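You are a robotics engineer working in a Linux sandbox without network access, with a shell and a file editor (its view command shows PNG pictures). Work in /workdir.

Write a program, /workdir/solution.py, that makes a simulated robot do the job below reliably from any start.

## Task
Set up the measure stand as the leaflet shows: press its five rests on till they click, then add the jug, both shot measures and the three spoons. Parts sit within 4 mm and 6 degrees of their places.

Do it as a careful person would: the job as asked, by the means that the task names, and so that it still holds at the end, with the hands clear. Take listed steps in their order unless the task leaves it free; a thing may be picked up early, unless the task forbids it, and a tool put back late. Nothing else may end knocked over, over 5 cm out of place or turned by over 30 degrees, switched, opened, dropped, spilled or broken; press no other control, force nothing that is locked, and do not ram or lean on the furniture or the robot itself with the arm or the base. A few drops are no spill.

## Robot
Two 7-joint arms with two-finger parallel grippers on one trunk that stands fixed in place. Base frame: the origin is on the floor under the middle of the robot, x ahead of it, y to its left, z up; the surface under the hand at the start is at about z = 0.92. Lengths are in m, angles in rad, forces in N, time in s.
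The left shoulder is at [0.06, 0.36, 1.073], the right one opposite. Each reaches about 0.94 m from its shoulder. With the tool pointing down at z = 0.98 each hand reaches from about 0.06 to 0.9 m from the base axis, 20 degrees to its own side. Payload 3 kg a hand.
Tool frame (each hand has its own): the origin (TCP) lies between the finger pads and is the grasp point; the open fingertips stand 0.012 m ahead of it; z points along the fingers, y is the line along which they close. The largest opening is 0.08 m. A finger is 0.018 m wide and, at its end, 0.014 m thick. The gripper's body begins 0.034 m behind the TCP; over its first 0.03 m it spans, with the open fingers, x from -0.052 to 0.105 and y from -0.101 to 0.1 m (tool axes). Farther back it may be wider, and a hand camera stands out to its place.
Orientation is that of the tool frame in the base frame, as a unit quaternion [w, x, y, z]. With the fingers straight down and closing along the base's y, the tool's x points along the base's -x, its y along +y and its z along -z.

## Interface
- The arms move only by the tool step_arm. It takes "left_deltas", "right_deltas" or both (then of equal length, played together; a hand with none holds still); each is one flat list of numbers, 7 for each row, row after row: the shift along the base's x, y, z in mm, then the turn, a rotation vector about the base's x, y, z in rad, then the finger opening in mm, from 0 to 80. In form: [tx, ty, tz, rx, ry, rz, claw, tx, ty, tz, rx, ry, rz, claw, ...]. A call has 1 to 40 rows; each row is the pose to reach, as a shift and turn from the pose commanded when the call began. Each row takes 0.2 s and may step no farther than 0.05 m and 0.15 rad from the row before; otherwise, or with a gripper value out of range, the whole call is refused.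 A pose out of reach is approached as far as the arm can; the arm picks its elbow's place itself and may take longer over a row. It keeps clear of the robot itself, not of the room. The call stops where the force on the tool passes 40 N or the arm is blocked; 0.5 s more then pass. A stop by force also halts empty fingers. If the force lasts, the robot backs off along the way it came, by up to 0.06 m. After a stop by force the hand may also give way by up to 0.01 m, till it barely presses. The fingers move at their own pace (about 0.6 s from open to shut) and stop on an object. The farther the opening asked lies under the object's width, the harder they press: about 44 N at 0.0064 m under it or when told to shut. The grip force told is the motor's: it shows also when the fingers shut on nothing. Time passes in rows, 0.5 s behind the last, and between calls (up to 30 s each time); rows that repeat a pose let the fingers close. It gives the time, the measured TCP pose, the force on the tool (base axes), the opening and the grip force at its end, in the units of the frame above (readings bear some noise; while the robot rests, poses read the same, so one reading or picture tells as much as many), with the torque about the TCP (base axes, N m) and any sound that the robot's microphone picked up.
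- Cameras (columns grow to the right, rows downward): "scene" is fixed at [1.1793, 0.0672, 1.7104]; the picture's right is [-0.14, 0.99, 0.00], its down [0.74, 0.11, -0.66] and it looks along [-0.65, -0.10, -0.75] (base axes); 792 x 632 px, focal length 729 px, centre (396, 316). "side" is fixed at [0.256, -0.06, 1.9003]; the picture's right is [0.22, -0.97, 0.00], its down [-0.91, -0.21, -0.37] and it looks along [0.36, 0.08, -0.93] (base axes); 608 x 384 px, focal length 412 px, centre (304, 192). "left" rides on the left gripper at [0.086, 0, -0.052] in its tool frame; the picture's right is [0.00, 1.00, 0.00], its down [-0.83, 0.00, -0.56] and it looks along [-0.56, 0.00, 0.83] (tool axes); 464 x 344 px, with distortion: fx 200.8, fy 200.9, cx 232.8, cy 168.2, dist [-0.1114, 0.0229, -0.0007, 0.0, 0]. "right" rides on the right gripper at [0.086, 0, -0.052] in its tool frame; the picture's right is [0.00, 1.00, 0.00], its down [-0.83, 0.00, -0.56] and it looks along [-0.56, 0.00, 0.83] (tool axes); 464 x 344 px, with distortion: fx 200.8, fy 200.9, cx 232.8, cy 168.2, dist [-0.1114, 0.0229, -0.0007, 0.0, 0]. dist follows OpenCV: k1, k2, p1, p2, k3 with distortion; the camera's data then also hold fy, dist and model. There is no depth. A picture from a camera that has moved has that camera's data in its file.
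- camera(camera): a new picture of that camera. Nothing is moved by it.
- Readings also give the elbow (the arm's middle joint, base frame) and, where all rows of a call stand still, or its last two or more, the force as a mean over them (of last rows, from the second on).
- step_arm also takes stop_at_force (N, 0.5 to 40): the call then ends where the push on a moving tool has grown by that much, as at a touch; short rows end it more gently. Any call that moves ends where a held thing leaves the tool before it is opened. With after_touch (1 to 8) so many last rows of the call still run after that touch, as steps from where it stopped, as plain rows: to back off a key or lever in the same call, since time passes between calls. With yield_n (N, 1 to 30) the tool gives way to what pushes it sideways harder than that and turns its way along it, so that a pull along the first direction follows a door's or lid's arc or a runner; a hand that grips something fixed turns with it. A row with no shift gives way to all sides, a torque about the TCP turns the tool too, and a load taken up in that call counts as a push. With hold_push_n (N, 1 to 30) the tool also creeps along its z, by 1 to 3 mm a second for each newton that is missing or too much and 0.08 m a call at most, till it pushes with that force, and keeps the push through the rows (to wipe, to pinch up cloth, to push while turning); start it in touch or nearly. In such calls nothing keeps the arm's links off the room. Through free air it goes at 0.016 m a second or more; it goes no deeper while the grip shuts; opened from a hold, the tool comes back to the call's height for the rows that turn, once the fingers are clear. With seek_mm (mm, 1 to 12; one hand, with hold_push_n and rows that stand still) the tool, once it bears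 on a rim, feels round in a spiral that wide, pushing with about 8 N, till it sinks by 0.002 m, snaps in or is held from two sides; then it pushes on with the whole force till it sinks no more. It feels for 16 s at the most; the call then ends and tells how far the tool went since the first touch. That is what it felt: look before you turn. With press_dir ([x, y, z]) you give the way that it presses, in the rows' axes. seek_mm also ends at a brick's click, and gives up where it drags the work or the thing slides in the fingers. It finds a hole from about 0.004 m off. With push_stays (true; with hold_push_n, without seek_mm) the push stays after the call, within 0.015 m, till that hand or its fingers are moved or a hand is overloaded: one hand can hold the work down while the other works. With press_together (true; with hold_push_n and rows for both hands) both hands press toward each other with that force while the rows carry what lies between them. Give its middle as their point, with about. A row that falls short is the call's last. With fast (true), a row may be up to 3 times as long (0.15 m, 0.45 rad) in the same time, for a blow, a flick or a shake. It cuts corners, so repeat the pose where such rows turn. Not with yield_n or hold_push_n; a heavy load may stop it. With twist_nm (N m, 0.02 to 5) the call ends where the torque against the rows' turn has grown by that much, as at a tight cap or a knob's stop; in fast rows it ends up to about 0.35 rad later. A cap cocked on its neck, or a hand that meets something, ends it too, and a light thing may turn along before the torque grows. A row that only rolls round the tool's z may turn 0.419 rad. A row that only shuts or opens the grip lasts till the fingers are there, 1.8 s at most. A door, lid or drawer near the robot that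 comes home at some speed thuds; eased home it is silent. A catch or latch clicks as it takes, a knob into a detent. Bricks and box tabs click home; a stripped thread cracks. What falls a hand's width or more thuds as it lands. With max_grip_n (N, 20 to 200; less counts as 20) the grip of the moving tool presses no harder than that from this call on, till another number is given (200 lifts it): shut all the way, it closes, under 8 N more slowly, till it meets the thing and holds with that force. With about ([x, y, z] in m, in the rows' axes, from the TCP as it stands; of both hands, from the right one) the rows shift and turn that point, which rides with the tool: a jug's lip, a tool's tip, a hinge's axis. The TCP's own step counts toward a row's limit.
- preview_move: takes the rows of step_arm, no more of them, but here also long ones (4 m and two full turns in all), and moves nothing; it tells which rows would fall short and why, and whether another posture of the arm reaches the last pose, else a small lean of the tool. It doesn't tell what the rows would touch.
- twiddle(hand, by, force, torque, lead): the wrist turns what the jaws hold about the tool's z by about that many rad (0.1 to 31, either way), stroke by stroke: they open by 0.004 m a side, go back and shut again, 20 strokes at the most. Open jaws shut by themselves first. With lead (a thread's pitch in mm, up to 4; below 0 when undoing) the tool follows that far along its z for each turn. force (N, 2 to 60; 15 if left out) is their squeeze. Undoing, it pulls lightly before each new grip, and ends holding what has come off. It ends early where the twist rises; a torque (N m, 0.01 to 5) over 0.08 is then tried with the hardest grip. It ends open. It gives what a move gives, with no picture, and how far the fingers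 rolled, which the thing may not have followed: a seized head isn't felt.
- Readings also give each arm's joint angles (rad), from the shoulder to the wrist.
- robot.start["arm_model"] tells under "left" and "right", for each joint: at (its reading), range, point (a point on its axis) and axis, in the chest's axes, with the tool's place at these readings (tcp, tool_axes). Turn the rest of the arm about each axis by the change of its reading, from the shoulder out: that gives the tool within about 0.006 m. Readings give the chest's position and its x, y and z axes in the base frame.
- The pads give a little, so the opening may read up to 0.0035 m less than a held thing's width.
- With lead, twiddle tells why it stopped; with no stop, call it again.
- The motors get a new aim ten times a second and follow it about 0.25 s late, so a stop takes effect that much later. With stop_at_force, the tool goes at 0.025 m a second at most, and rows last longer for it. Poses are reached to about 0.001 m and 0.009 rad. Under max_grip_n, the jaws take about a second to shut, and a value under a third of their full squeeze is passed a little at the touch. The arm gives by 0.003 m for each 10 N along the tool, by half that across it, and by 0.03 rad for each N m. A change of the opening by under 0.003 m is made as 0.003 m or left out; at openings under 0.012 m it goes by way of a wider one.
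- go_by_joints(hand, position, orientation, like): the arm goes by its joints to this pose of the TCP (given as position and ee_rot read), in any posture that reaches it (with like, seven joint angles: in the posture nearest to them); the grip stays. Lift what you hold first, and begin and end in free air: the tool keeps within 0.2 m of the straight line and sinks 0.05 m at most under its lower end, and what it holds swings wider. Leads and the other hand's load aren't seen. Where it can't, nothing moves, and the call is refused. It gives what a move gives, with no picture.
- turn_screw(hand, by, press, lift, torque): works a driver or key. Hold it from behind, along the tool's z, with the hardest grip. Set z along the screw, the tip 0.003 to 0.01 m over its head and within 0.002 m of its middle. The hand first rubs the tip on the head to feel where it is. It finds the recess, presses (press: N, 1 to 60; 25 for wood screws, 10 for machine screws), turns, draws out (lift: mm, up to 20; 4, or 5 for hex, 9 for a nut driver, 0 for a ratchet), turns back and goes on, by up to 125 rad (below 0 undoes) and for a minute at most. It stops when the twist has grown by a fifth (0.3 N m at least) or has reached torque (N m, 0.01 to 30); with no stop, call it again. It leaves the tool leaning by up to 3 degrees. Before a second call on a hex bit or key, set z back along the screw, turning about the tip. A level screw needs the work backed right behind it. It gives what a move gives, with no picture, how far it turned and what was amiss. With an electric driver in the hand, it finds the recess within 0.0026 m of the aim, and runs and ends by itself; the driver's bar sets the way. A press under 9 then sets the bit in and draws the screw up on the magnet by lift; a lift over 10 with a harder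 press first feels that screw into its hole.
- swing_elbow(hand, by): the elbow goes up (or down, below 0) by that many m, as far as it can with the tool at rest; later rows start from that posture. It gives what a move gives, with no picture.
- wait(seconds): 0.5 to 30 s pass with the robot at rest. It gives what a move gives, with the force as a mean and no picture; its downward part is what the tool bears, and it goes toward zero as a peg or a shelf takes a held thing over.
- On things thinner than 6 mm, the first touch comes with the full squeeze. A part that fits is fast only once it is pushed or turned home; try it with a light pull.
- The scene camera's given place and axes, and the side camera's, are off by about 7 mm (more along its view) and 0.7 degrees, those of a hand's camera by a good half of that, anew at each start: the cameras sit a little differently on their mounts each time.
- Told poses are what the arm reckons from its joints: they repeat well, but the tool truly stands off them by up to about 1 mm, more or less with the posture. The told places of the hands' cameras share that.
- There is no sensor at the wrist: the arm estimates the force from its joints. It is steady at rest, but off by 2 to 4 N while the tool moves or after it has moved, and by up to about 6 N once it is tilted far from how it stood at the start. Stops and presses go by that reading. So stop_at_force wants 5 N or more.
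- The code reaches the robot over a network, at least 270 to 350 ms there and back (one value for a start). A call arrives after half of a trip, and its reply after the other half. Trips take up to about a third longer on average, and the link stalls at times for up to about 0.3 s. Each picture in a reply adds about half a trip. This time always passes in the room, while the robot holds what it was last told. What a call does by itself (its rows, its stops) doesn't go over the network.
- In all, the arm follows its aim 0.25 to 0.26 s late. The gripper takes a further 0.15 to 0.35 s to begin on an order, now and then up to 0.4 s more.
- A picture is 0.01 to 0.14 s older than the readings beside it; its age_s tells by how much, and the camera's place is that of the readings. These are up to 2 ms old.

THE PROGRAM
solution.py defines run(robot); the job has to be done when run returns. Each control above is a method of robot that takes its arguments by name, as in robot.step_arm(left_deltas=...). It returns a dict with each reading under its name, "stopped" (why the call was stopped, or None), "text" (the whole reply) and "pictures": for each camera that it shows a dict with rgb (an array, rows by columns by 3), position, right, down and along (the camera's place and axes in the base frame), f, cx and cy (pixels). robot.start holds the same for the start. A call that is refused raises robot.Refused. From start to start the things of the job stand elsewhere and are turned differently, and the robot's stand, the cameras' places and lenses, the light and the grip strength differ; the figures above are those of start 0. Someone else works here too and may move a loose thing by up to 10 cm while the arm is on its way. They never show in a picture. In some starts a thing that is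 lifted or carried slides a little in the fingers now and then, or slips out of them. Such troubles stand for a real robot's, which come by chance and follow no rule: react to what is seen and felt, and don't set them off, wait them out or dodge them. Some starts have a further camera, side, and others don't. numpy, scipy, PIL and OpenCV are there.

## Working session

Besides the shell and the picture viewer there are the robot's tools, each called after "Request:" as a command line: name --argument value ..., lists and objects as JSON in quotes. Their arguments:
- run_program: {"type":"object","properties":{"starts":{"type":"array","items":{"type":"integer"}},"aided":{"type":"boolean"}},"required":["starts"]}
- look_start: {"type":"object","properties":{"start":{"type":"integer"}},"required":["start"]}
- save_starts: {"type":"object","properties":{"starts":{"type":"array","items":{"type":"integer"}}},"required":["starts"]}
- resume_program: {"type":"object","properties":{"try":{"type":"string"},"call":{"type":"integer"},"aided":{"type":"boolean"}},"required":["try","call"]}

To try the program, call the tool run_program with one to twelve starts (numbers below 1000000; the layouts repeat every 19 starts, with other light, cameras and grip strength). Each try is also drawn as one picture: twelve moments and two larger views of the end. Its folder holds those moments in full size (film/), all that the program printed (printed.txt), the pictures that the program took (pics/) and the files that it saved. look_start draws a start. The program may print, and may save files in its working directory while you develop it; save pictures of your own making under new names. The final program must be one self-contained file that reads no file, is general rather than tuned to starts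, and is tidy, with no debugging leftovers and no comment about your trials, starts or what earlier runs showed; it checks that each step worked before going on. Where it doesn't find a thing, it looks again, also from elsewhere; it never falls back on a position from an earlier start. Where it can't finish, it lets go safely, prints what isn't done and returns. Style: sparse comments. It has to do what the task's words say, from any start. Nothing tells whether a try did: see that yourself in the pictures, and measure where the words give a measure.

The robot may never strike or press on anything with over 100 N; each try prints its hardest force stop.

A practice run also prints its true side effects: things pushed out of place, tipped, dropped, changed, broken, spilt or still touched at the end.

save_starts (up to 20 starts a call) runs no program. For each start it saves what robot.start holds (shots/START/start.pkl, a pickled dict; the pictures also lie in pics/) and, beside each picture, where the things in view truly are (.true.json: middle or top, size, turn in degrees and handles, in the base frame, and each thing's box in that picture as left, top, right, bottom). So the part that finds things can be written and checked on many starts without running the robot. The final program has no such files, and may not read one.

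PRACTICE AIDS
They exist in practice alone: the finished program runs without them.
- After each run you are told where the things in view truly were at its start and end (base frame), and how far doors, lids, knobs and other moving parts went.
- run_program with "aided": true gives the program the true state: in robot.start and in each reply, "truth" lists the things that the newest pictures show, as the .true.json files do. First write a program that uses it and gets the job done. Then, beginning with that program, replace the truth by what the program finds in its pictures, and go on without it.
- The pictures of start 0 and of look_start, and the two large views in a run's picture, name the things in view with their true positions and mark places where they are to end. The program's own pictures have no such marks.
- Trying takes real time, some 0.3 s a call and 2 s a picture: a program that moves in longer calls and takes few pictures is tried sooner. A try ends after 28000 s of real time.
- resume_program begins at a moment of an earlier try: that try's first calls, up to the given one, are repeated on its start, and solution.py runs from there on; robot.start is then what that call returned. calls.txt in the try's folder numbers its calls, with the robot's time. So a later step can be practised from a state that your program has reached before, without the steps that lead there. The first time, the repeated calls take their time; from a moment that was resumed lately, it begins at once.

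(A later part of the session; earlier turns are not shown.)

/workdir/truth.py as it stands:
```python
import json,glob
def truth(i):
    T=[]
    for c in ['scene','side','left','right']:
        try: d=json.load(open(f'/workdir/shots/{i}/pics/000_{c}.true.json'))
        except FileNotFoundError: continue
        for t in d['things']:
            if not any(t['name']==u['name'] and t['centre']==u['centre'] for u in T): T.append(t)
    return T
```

```bash
cd /workdir && python3 -c "
import cv2, numpy as np, pickle
from truth import *
# rectified crops round the parts board
out=[]
for i in range(19):
    s=pickle.load(open(f'shots/{i}/start.pkl','rb'))
    p=s['pictures']['scene']
    b=[t for t in truth(i) if t['name']=='narrow parts board'][0]
    c=np.array(b['centre'])
    yy,xx=np.meshgrid(np.linspace(0.2,-0.2,520),np.linspace(0.075,-0.075,195))
    P=np.stack([xx+c[0],yy+c[1],xx*0+0.935],-1)-p['position']
    z=P@p['along']
    u=P@p['right']/z*p['f']+p['cx']; v=P@p['down']/z*p['f']+p['cy']
    im=cv2.remap(p['rgb'][...,::-1].copy(),u.astype('f'),v.astype('f'),cv2.INTER_CUBIC)
    cv2.putText(im,str(i),(5,20),0,0.7,(0,0,255),2)
    out.append(im)
    print(i,p['position'],p['f'],s['pictures']['left']['f'],s['pictures']['right']['f'],list(s['pictures']), s['left_position'],s['right_position'])
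while len(out)<21: out.append(out[0]*0)
cv2.imwrite('v/boards.png',np.vstack([np.hstack(out[k*3:k*3+3]) for k in range(7)]))
"
```

```text
0 [1.1793 0.0672 1.7104] 728.9 200.8 200.8 ['scene', 'right', 'left', 'side'] [0.5141, 0.1119, 1.2052] [0.5433, -0.3353, 1.1868]
1 [0.1826 0.8567 1.6275] 714.1 200.8 200.8 ['scene', 'right', 'left', 'side'] [0.6031, 0.3075, 1.2346] [0.5715, -0.194, 1.1639]
2 [-1.0000e-04  6.9570e-01  1.5307e+00] 868.2 200.8 200.8 ['scene', 'right', 'left', 'side'] [0.5736, 0.2709, 1.2317] [0.5568, -0.1493, 1.252]
3 [1.0207 0.1545 1.8115] 684.7 200.8 200.8 ['scene', 'right', 'left', 'side'] [0.6305, 0.1552, 1.18] [0.4809, -0.3557, 1.2185]
4 [1.2144 0.1543 1.6714] 719.9 200.8 200.8 ['scene', 'right', 'left', 'side'] [0.5306, 0.1792, 1.2475] [0.5862, -0.2634, 1.1714]
5 [0.1049 0.7332 1.6015] 742.7 200.8 200.8 ['scene', 'right', 'left', 'side'] [0.5174, 0.312, 1.2332] [0.5339, -0.2147, 1.1795]
6 [ 1.2229 -0.0342  1.5949] 698.1 200.8 200.8 ['scene', 'right', 'left', 'side'] [0.5141, 0.3798, 1.2509] [0.551, -0.1056, 1.2624]
7 [ 1.1144 -0.2274  1.6317] 735.3 200.8 200.8 ['scene', 'right', 'left', 'side'] [0.5494, 0.1311, 1.2386] [0.4065, -0.3224, 1.2437]
8 [ 0.8481 -0.4324  1.6939] 661.9 200.8 200.8 ['scene', 'right', 'left', 'side'] [0.5584, 0.2815, 1.1738] [0.5397, -0.1861, 1.2558]
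9 [1.0078 0.0126 1.7887] 738.8 200.8 200.8 ['scene', 'right', 'left', 'side'] [0.4639, 0.1419, 1.2584] [0.5252, -0.3087, 1.1673]Traceback (most recent call last):
  File "<string>", line 9, in <module>
    b=[t for t in truth(i) if t['name']=='narrow parts board'][0]
      ~~~~~~~~~~~~~~~~~~~~~~~~~~~~~~~~~~~~~~~~~~~~~~~~~~~~~~~~^^^
IndexError: list index out of range
```

View /workdir/v/boards.png

```text
The path /workdir/v/boards.png does not exist. Please provide a valid path.
```

```bash
cd /workdir && python3 -c "
import cv2, numpy as np, pickle
from truth import *
out=[]
for i in range(19):
    s=pickle.load(open(f'shots/{i}/start.pkl','rb'))
    p=s['pictures']['scene']
    b=[t for t in truth(i) if t['name']=='walnut measure stand'][0]
    c=np.array(b['centre'])+[-0.174,-0.11,0]
    yy,xx=np.meshgrid(np.linspace(0.26,-0.2,520),np.linspace(0.09,-0.08,192))
    P=np.stack([xx+c[0],yy+c[1],xx*0+0.935],-1)-p['position']
    z=P@p['along']
    u=P@p['right']/z*p['f']+p['cx']; v=P@p['down']/z*p['f']+p['cy']
    im=cv2.remap(p['rgb'][...,::-1].copy(),u.astype('f'),v.astype('f'),cv2.INTER_CUBIC)
    cv2.putText(im,str(i),(5,20),0,0.7,(0,0,255),2)
    out.append(im)
    if i>9: print(i,p['position'],p['f'],s['pictures']['left']['f'],s['pictures']['right']['f'],list(s['pictures']), s['left_position'],s['right_position'])
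while len(out)<21: out.append(out[0]*0)
cv2.imwrite('v/boards.png',np.vstack([np.hstack(out[k*3:k*3+3]) for k in range(7)]))
"
```

```text
10 [ 0.9512 -0.4342  1.733 ] 779.7 200.8 200.8 ['scene', 'right', 'left', 'side'] [0.6022, 0.2205, 1.2673] [0.5465, -0.3829, 1.1886]
11 [0.1092 1.0087 1.7587] 868.2 200.8 200.8 ['scene', 'right', 'left', 'side'] [0.5123, 0.1544, 1.1983] [0.496, -0.2745, 1.1922]
12 [ 0.803  -0.3715  1.7907] 721.5 200.8 200.8 ['scene', 'right', 'left', 'side'] [0.5287, 0.1998, 1.2555] [0.4633, -0.2675, 1.1679]
13 [1.0483 0.0361 1.7608] 735.8 200.8 200.8 ['scene', 'right', 'left', 'side'] [0.547, 0.1758, 1.2505] [0.5539, -0.2839, 1.2161]
14 [1.052  0.5575 1.7508] 718.9 200.8 200.8 ['scene', 'right', 'left', 'side'] [0.5876, 0.3562, 1.2418] [0.4749, -0.099, 1.228]
15 [ 0.1236 -1.0111  1.6934] 868.2 200.8 200.8 ['scene', 'right', 'left', 'side'] [0.5386, 0.1743, 1.2517] [0.5161, -0.3492, 1.2617]
16 [0.2969 0.8246 1.6063] 726.3 200.8 200.8 ['scene', 'right', 'left', 'side'] [0.5075, 0.2477, 1.1791] [0.5419, -0.1628, 1.1655]
17 [ 1.0891 -0.19    1.6693] 815.4 200.8 200.8 ['scene', 'right', 'left', 'side'] [0.6404, 0.2407, 1.2602] [0.4653, -0.248, 1.257]
18 [-0.0947  1.0411  1.6799] 868.2 200.8 200.8 ['scene', 'right', 'left', 'side'] [0.5752, 0.3215, 1.2247] [0.5815, -0.1879, 1.1677]
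```

View /workdir/v/boards.png

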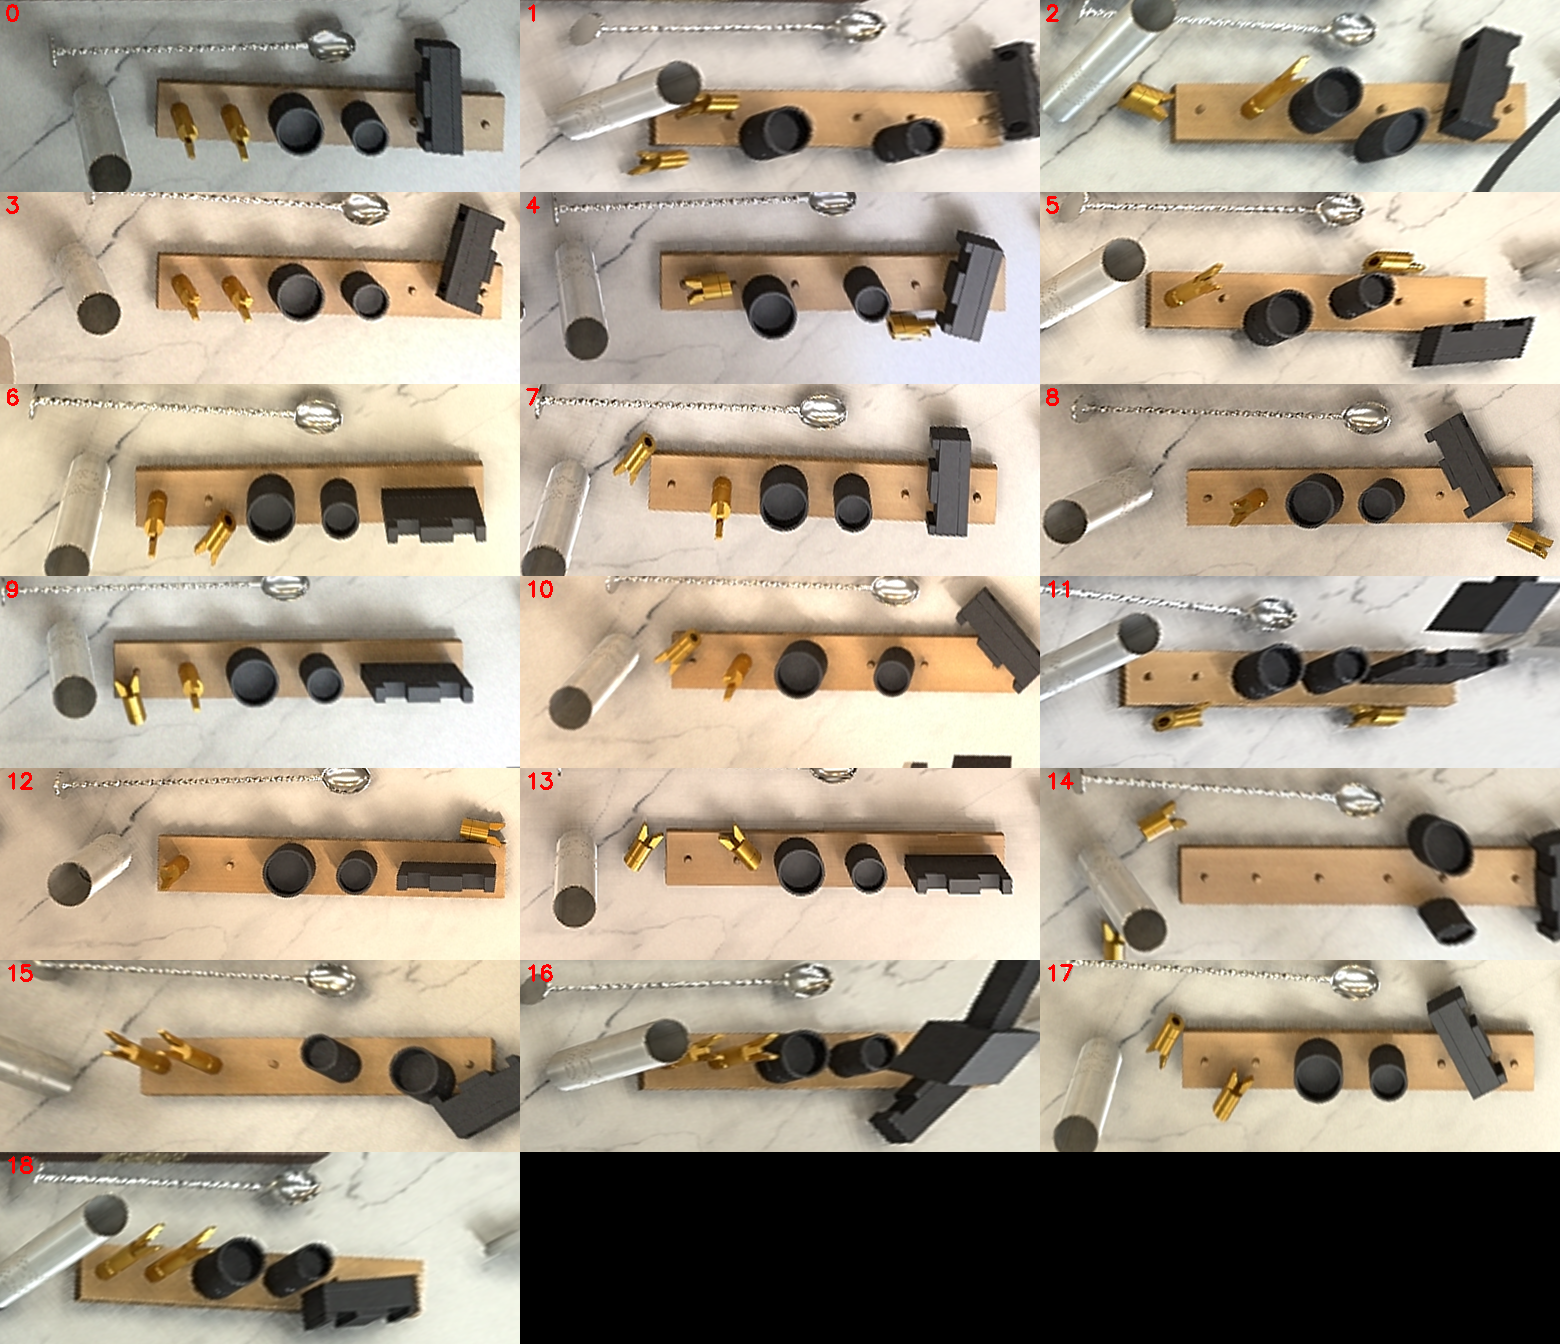

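```bash
cd /workdir && python3 -c "
import cv2, numpy as np
a=[cv2.imread(f'shots/{i}/pics/000_side.png') for i in range(19)]
cv2.imwrite('v/sides.png',np.vstack([np.hstack(a[k*3:k*3+3]) for k in range(3)]))
"
```

```text
(no output)
```

View /workdir/v/sides.png

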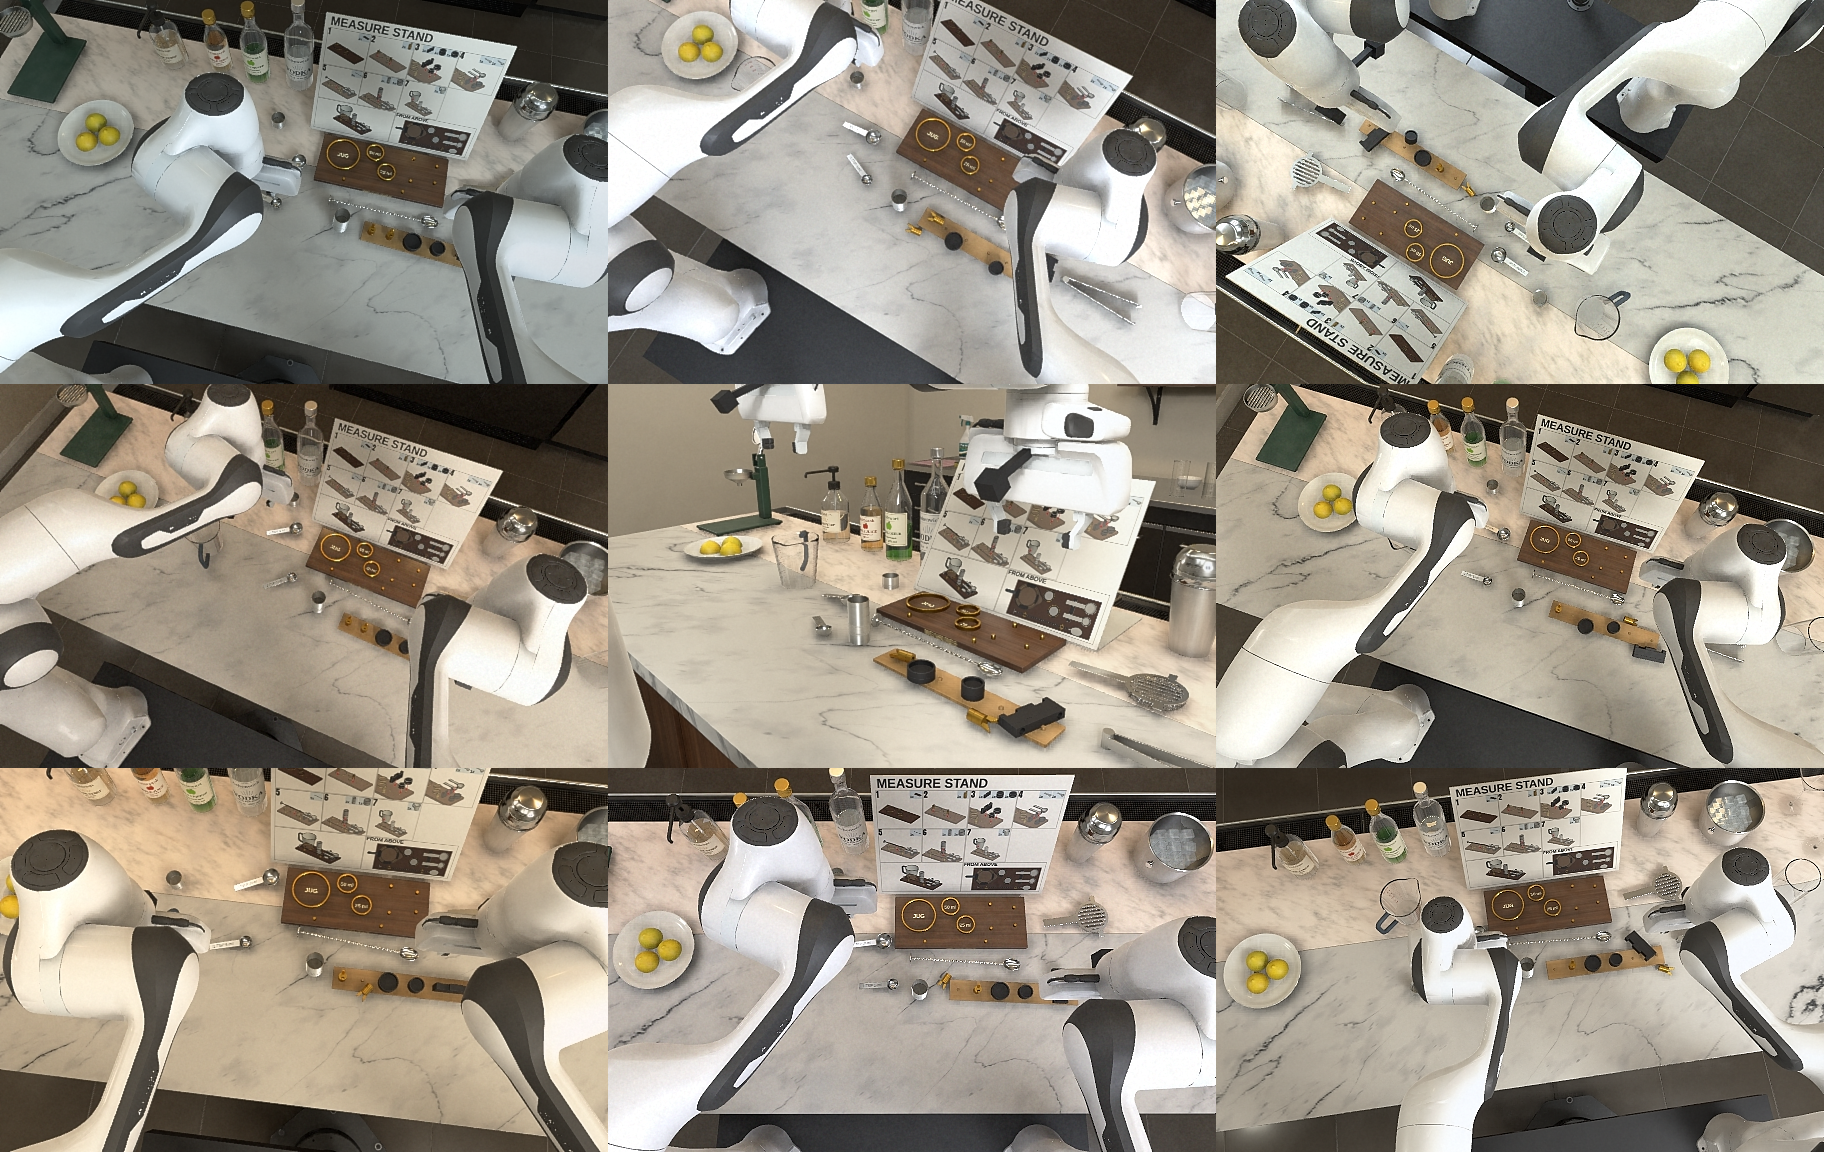

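```bash
cd /workdir && python3 -c "
import numpy as np,pickle
s=pickle.load(open('shots/0/start.pkl','rb'))
def ray(p,u,v): 
    d=p['along']+p['right']*(u-p['cx'])/p['f']+p['down']*(v-p['cy'])/p['f']; return p['position'],d/np.linalg.norm(d)
def atz(p,u,v,z):
    o,d=ray(p,u,v); return o+d*(z-o[2])/d[2]
def tri(*R):
    A=sum(np.eye(3)-np.outer(d,d) for o,d in R); b=sum((np.eye(3)-np.outer(d,d))@o for o,d in R); return np.linalg.solve(A,b)
P=s['pictures']
print(atz(P['side'],311,127,.92),atz(P['side'],472,161,.92))
print(tri(ray(P['side'],327,12),ray(P['scene'],424,552)))
"

```

```text
[0.82334834 0.05004368 0.92      ] [ 0.81759449 -0.38561662  0.92      ]
[0.95726554 0.05169482 1.19546949]
```

```bash
mkdir -p /workdir/dev && cd /workdir && cat > dev/xbase.py <<'E'
import numpy as np, pickle, time
from scipy.spatial.transform import Rotation as Rot
DOWN=np.diag([-1.,1,-1])
def rv(v): return Rot.from_rotvec(v).as_matrix()
def Rz(a): return rv([0,0,a])
def Ry(a): return rv([0,a,0])
def Rx(a): return rv([a,0,0])
def q2R(q): return Rot.from_quat([q[1],q[2],q[3],q[0]]).as_matrix()
def R2q(R):
    q=Rot.from_matrix(R).as_quat(); return [q[3],q[0],q[1],q[2]]
CAMP=np.array([0.086,0,-0.052])
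class X:
    def __init__(s,robot):
        s.r=robot; s.last=robot.start; s.gap={'left':80,'right':80}; s.shots=[]
    def pose(s,h): return np.array(s.last[h+'_position']),q2R(s.last[h+'_ee_rot'])
    def move(s,h,p=None,R=None,gap=None,step=0.04,**kw):
        p0,R0=s.pose(h)
        p=p0 if p is None else np.array(p,float); R=R0 if R is None else R
        if gap is not None: s.gap[h]=gap
        d=p-p0; w=Rot.from_matrix(R@R0.T).as_rotvec()
        n=max(1,int(np.ceil(max(np.linalg.norm(d)/step,np.linalg.norm(w)/0.14))))
        rows=[]
        for i in range(1,n+1): rows+=list(d*1000*i/n)+list(w*i/n)+[s.gap[h]]
        t=time.time()
        s.last=s.r.step_arm(**{h+'_deltas':[float(x) for x in rows]},**kw)
        p1,R1=s.pose(h)
        print('move',h,np.round(p,4),'err',np.round((p1-p)*1000,1),round(np.linalg.norm(Rot.from_matrix(R@R1.T).as_rotvec()),3),s.last['stopped'],'F',s.last[h+'_force'],'gap',s.last[h+'_finger_gap'],list(s.last.get('pictures',{})),round(time.time()-t,1))
        return s.last
    def look(s,h,c,R,tag='',gap=None):
        s.move(h,np.array(c)-R@CAMP,R,gap)
        s.snap(h,tag)
    def snap(s,h,tag=''):
        r=s.r.camera(camera=h)
        p=dict(r['pictures'][h]); p['tag']=tag; p['hand']=h; p['truth']=r.get('truth')
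        if h in('left','right'): p['tcp'],p['R']=s.pose(h)
        s.shots.append(p)
        return r
    def save(s): pickle.dump(s.shots,open('shots.pkl','wb'))
E
cat dev/xbase.py > solution.py; cat >> solution.py <<'E'
def run(robot):
    x=X(robot)
    T={t['name']:t for t in robot.start['truth']}
    S=np.array(T['walnut measure stand']['centre'])
    x.move('left',[0.45,0.45,1.25])
    print(x.last['text'])
    up=np.array([0.438,0,0.899]); n=np.array([-0.899,0,0.438])
    o=np.array([S[0]+0.085,S[1]-0.018,0.92])
    R=Ry(-0.5)@DOWN
    x.look('right',o+up*0.16+n*0.3,R,'all')
    print(x.last['text'])
    for v in (0.225,0.135):
        ys=(0.155,0.052,-0.052,-0.155)
        for y in (ys if v>0.2 else ys[::-1]):
            x.look('right',o+up*v+n*0.135+[0,y,0],R,'p')
    R=Ry(-0.2)@DOWN
    for y in (0.1,-0.1):
        x.look('right',o+up*0.115+n*0.13+[0,y,0],R,'p')
    x.save()
E
```

```text
(no output)
```

Request:
run_program --starts '[0]' --aided true

```text
start 0: the program ran to its end; ended at 31 s after 23 calls; force stops 0; side effects: none; picture: runs/002_start0/film.png
truly, at the start (base frame, m): walnut measure stand middle [0.736, -0.148, 0.931], turned -90.0 degrees; measuring jug middle [0.591, 0.293, 0.974], turned 142.0 degrees; double shot measure middle [0.568, -0.073, 0.958], turned -113.0 degrees; single shot measure middle [0.815, 0.148, 0.933], turned 16.0 degrees; measuring tablespoon middle [0.7, 0.096, 0.925], turned -81.0 degrees; measuring teaspoon middle [0.592, 0.125, 0.923], turned -103.0 degrees; bar spoon middle [0.624, -0.171, 0.932], turned -90.0 degrees; brass fork rest middle [0.566, -0.15, 0.947], turned -93.0 degrees; brass fork rest middle [0.564, -0.195, 0.947], turned -93.0 degrees; large spoon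 cup middle [0.561, -0.25, 0.937], turned -93.0 degrees; small spoon cup middle [0.558, -0.31, 0.939], turned -93.0 degrees; notched handle rest middle [0.584, -0.377, 0.935], turned -3.0 degrees; narrow parts board middle [0.56, -0.285, 0.926], turned -93.0 degrees; ice tongs middle [0.608, -0.565, 0.931], turned -87.0 degrees; cocktail strainer middle [0.744, -0.439, 0.927], turned -82.0 degrees; shaker lid middle [0.935, -0.465, 1.07], turned -90.0 degrees
truly, at the end (base frame, m): walnut measure stand middle [0.736, -0.148, 0.931], turned -90.0 degrees; measuring jug middle [0.591, 0.293, 0.974], turned 142.0 degrees; double shot measure middle [0.568, -0.073, 0.958], turned -113.0 degrees; single shot measure middle [0.815, 0.148, 0.933], turned 16.0 degrees; measuring tablespoon middle [0.7, 0.096, 0.925], turned -81.0 degrees; measuring teaspoon middle [0.592, 0.125, 0.923], turned -103.0 degrees; bar spoon middle [0.624, -0.171, 0.932], turned -90.0 degrees; brass fork rest middle [0.566, -0.15, 0.947], turned -93.0 degrees; brass fork rest middle [0.564, -0.195, 0.947], turned -93.0 degrees; large spoon cup middle [0.561, -0.25, 0.937], turned -93.0 degrees; small spoon cup middle [0.558, -0.31, 0.939], turned -93.0 degrees; notched handle rest middle [0.584, -0.377, 0.935], turned -3.0 degrees; measure stand leaflet middle [0.912, -0.15, 1.053], turned -90.0 degrees; shaker lid middle [0.935, -0.465, 1.07], turned -90.0 degrees; cocktail shaker middle [0.935, -0.465, 0.988], turned -90.0 degrees; cocktail strainer middle [0.744, -0.439, 0.927], turned -82.0 degrees
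 -0.508, -0.276, 2.096, -0.134, 1.538, -0.094]
left_elbow: [-0.0198, 0.395, 1.3877]
right_position: [0.5433, -0.3352, 1.1869]
right_ee_rot: [0.0, 0.0, 1.0, 0.0]
right_force: [-2.6, -0.4, -0.8]
right_moment: [0.25, -0.34, 0.02]
right_finger_gap: 0.08
right_grasp_force: 0.0
right_joint angles: [0.03, -0.246, 0.019, 2.042, 0.005, 1.346, 0.047]
right_elbow: [0.063, -0.3579, 1.3999]
left joints allow a turn about the tool's z of: [4.538, -2.443]
chest position: [-0.0001, 0.0001, 1.0732]
chest axes: [[1.0, 0.0, 0.0], [0.0, 1.0, 0.0], [0.0, 0.0, 1.0]]
move right [ 0.7218 -0.166   1.1908] err [-0.3  0.3  0.1] 0.005 None F [-1.3, -0.6, 0.4] gap 0.08 [] 1.3
time: 5.5
left_position: [0.4501, 0.4491, 1.2501]
left_ee_rot: [0.0, 0.001, 1.0, 0.0]
left_force: [0.5, -1.1, 0.0]
left_moment: [0.0, -0.07, -0.1]
left_finger_gap: 0.08
left_grasp_force: 0.1
left_joint angles: [0.145, -0.51, -0.276, 2.098, -0.134, 1.539, -0.094]
left_elbow: [-0.021, 0.395, 1.3882]
right_position: [0.7215, -0.1657, 1.1909]
right_ee_rot: [0.245, 0.001, 0.969, 0.0]
right_force: [-1.3, -0.6, 0.4]
right_moment: [0.41, -0.14, 0.06]
right_finger_gap: 0.08
right_grasp_force: 0.0
right_joint angles: [0.152, 0.145, 0.171, 1.738, -0.243, 0.801, 0.445]
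right_elbow: [0.1832, -0.3269, 1.3739]
right joints allow a turn about the tool's z of: [1.571, -4.189]
chest position: [-0.0003, -0.0001, 1.0732]
chest axes: [[1.0, 0.0, 0.0002], [0.0, 1.0, 0.0002], [-0.0002, -0.0002, 1.0]]
move right [ 0.8986 -0.011   1.177 ] err [-50.4 -43.5   3.2] 0.008 None F [-1.2, 0.6, 0.3] gap 0.08 [] 1.8
move right [ 0.8986 -0.114   1.177 ] err [-46.1  51.2   2.4] 0.006 None F [-2.2, -0.5, 0.1] gap 0.08 [] 1.0
move right [ 0.8986 -0.218   1.177 ] err [-0.5  0.3 -0.4] 0.007 None F [-2.0, -1.4, 1.9] gap 0.08 [] 1.3
move right [ 0.8986 -0.321   1.177 ] err [ 1.2  0.8 -0.5] 0.008 None F [-0.5, -1.8, 1.6] gap 0.08 [] 1.5
move right [ 0.8592 -0.321   1.0961] err [-0.2 -1.6  0.4] 0.004 None F [-0.2, -0.6, 1.3] gap 0.08 [] 1.5
move right [ 0.8592 -0.218   1.0961] err [-0.2 -0.4 -0.3] 0.006 None F [-2.1, -1.5, 1.1] gap 0.08 [] 0.9
move right [ 0.8592 -0.114   1.0961] err [-0.3  0.1 -0.1] 0.005 None F [-1.9, -1.1, 0.5] gap 0.08 [] 0.8
move right [ 0.8592 -0.011   1.0961] err [-2.  -0.4  1.5] 0.013 None F [-0.9, -1.6, 0.4] gap 0.08 [] 1.9
move right [ 0.8491 -0.066   1.0464] err [ 8.4 54.3 51.5] 0.306 None F [-0.6, -1.2, 0.2] gap 0.08 [] 0.6
move right [ 0.8491 -0.266   1.0464] err [ 0.1  1.  -0.2] 0.007 None F [-1.8, 0.5, -0.4] gap 0.08 [] 1.4
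```

```bash
cd /workdir && ls runs/002_start0 runs/002_start0/pics | head -60; cat runs/002_start0/calls.txt | head; cat > dev/vw.py <<'E'
import pickle,cv2,numpy as np
def load(run): 
    import glob
    f=glob.glob(f'/workdir/runs/{run}*/**/shots.pkl',recursive=True)[0]
    return pickle.load(open(f,'rb'))
def grid(ims,n,path,sc=1):
    ims=[cv2.resize(np.ascontiguousarray(i),None,fx=sc,fy=sc,interpolation=cv2.INTER_CUBIC) if sc!=1 else i for i in ims]
    H=max(i.shape[0] for i in ims); W=max(i.shape[1] for i in ims)
    ims=[i if i.ndim==3 else np.dstack([i]*3) for i in ims]
    ims=[np.pad(i,((0,H-i.shape[0]),(0,W-i.shape[1]),(0,0))) for i in ims]
    while len(ims)%n: ims.append(ims[0]*0)
    cv2.imwrite(path,np.vstack([np.hstack(ims[k:k+n]) for k in range(0,len(ims),n)])[...,::-1])
E
python3 -c "
import sys; sys.path.insert(0,'dev')
from vw import *
S=load('002')
grid([s['rgb'] for s in S],4,'v/a.png')
print([t for t in S[0]['truth'] if 'leaf' in t['name']])
"
```

```text
runs/002_start0:
calls.txt
film
film.png
pics
printed.txt
shots.pkl
solution.py

runs/002_start0/pics:
000_left.json
000_left.png
000_right.json
000_right.png
000_scene.json
000_scene.png
000_side.json
000_side.png
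004_right.json
004_right.png
006_right.json
006_right.png
008_right.json
008_right.png
011_right.json
011_right.png
013_right.json
013_right.png
016_right.json
016_right.png
018_right.json
018_right.png
020_right.json
020_right.png
023_right.json
023_right.png
025_right.json
025_right.png
027_right.json
027_right.png
1 3.3 s step_arm
2 5.5 s step_arm
3 5.9 s camera
4 8.3 s step_arm
5 8.7 s camera
6 10.1 s step_arm
7 10.4 s camera
8 12.4 s step_arm
9 12.7 s camera
10 15.1 s step_arm
[{'name': 'measure stand leaflet', 'centre': [0.912, -0.15, 1.053], 'size': [0.42, 0.193, 0.265], 'yaw': -90.0, 'tilt': 0, 'foot_top_z': [0.92, 1.185]}]
```

View /workdir/v/a.png

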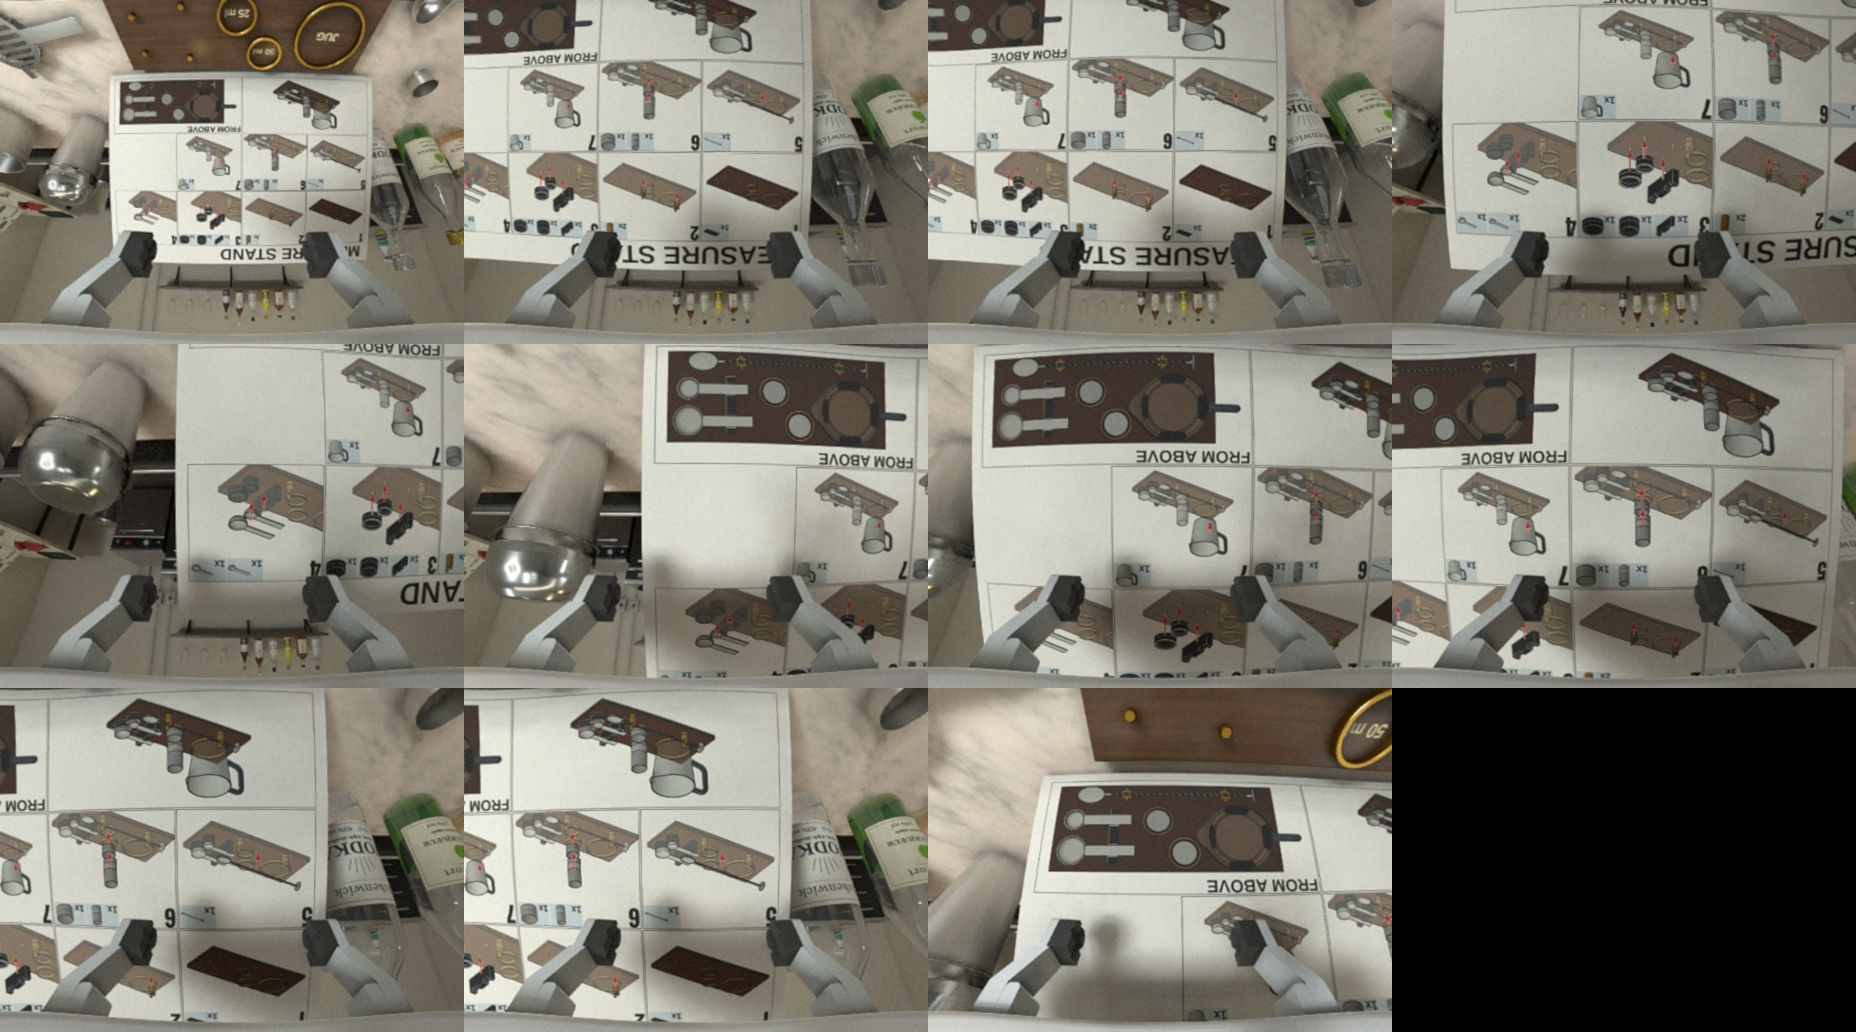

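```bash
cd /workdir && cat >> dev/vw.py <<'E'
def proj(p,P):
    Q=np.asarray(P,float)-p['position']; z=Q@p['along']; x=Q@p['right']/z; y=Q@p['down']/z
    if 'dist' in p:
        k1,k2,p1,p2,k3=p['dist']; r=x*x+y*y; g=1+k1*r+k2*r*r+k3*r**3
        x,y=x*g+2*p1*x*y+p2*(r+2*x*x),y*g+p1*(r+2*y*y)+2*p2*x*y
    return np.stack([x*p['f']+p['cx'],y*p.get('fy',p['f'])+p['cy']],-1)
def ray(p,u,v):
    x0=(np.asarray(u,float)-p['cx'])/p['f']; y0=(np.asarray(v,float)-p['cy'])/p.get('fy',p['f']); x,y=x0,y0
    if 'dist' in p:
        k1,k2,p1,p2,k3=p['dist']
        for _ in range(30):
            r=x*x+y*y; g=1+k1*r+k2*r*r+k3*r**3
            x,y=(x0-2*p1*x*y-p2*(r+2*x*x))/g,(y0-p1*(r+2*y*y)-2*p2*x*y)/g
    d=p['along']+np.multiply.outer(x,p['right'])+np.multiply.outer(y,p['down'])
    return d/np.linalg.norm(d,axis=-1,keepdims=True)
def atz(p,u,v,z):
    d=ray(p,u,v); return p['position']+d*((z-p['position'][2])/d[...,2:3])
def rect(p,c,ex,ey,w,h,res):
    u,v=np.meshgrid((np.arange(w)-w/2)*res,(np.arange(h)-h/2)*res)
    U=proj(p,np.asarray(c)+u[...,None]*np.asarray(ex)+v[...,None]*np.asarray(ey)).astype('f')
    return cv2.remap(np.ascontiguousarray(p['rgb']),U[...,0],U[...,1],cv2.INTER_CUBIC)
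E
python3 -c "
import sys; sys.path.insert(0,'dev')
from vw import *
S=load('002')
up=np.array([0.438,0,0.899]); o=np.array([0.821,-0.15,0.92])
def pan(k,y,v,w=450,h=380): return rect(S[k],o+up*v+[0,y,0],[0,-1,0],-up,w,h,0.00024)
grid([pan(1,.15,.21),pan(2,.05,.21),pan(3,-.05,.21),pan(4,-.15,.21),pan(8,.15,.13),pan(8,.05,.13),pan(7,-.05,.13),pan(8,.1,.045)],4,'v/a.png')
grid([pan(10,-.1,.045,900,400),pan(6,-.1,.045,900,400)],1,'v/b.png',1.6)
"
```

```text
(no output)
```

View /workdir/v/a.png

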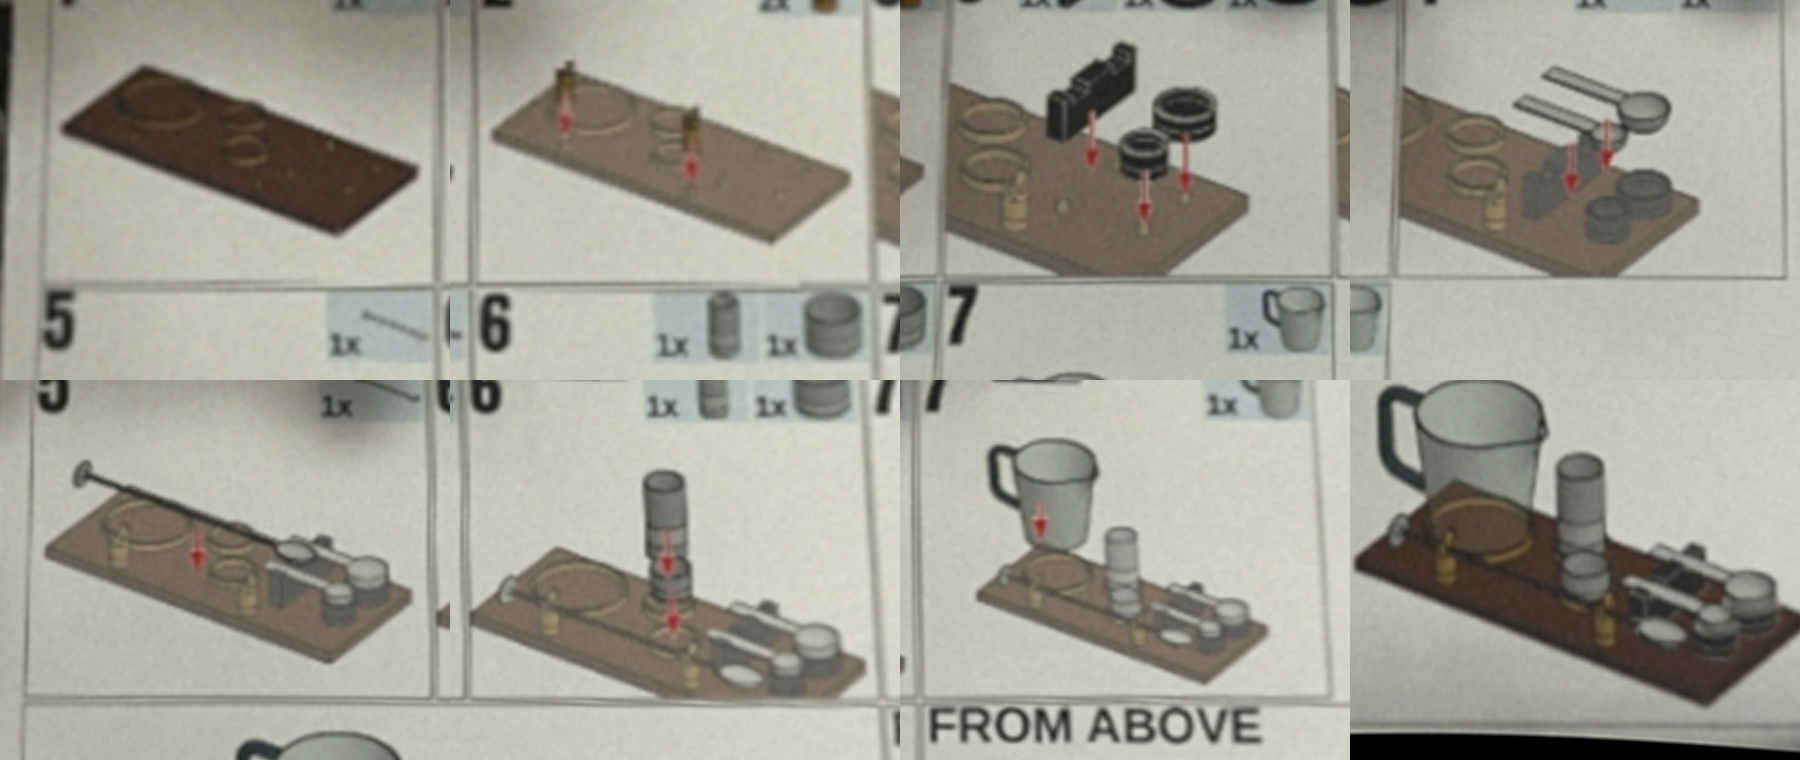

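View /workdir/v/b.png

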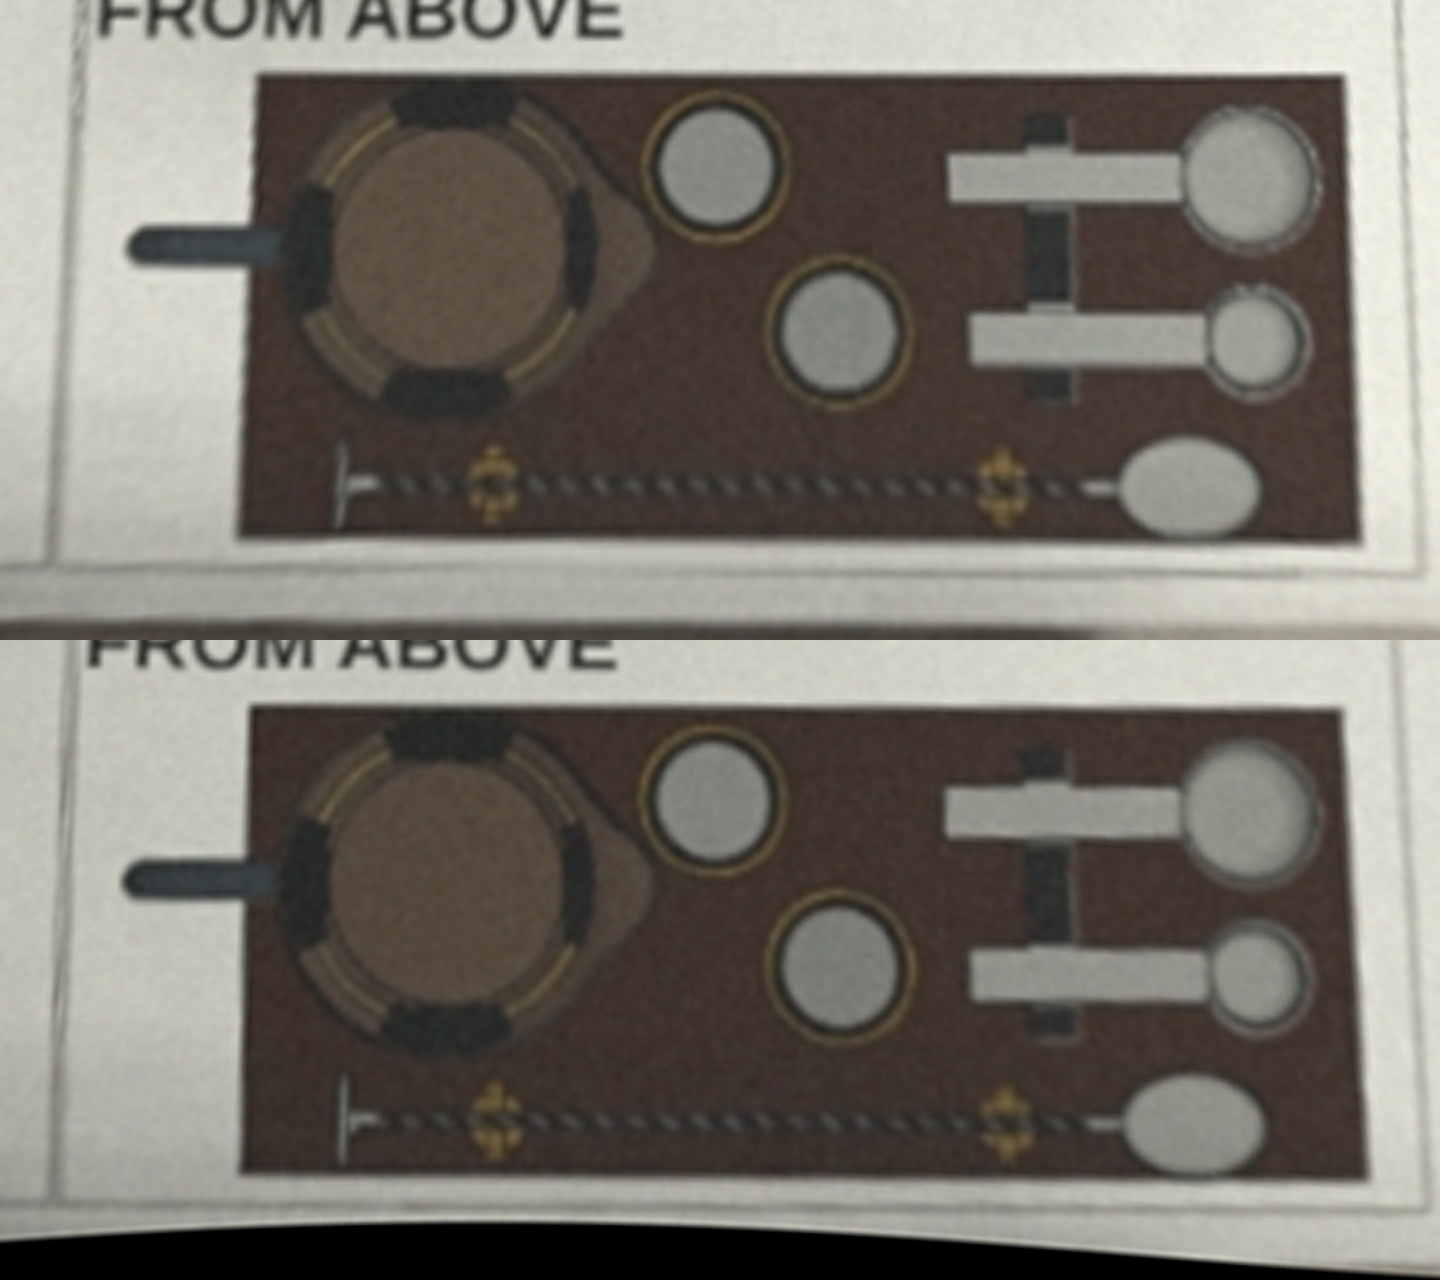

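```bash
cd /workdir && cat dev/xbase.py > solution.py; cat >> solution.py <<'E'
def run(robot):
    x=X(robot)
    T={t['name']:t for t in robot.start['truth']}
    S=np.array(T['walnut measure stand']['centre'])
    x.move('left',[0.40,0.5,1.25])
    def view(h,P,yaw,pitch,dist,up=0.0,tag=''):
        R=Rz(yaw)@Ry(pitch)@DOWN
        al=R@np.array([-0.56*np.cos(up)+0.83*np.sin(up),0,0.83*np.cos(up)+0.56*np.sin(up)])
        c=np.array(P)-al*dist
        p=c-R@CAMP
        cur=x.pose(h)[0]
        x.move(h,[cur[0],cur[1],max(cur[2],1.05)])
        x.move(h,[p[0],p[1],max(p[2],1.05)],R)
        x.move(h,p,R); x.move(h,p,R)
        x.snap(h,tag)
    H=np.array(T['notched handle rest']['centre'])
    view('right',H,0,0,0.10,0.3,'h')
    view('right',H,0,0.2,0.10,0.45,'h')
    view('right',H,0,-0.3,0.115,0.0,'h')
    view('right',H,1.57,0,0.10,0.3,'h')
    for n in ('small spoon cup','large spoon cup','brass fork rest'):
        P=np.array(T[n]['centre'])
        view('right',P,0,0.1,0.10,0.5,n)
        view('right',P,0,-0.2,0.115,0.1,n)
    for y in (-0.09,0.0,0.09):
        view('right',S+[0,y,0.011],0,0.3,0.16,0.3,'stand')
    view('right',S+[0,0,0.011],0,0.3,0.25,0.3,'stand')
    x.save()
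E
```

```text
(no output)
```

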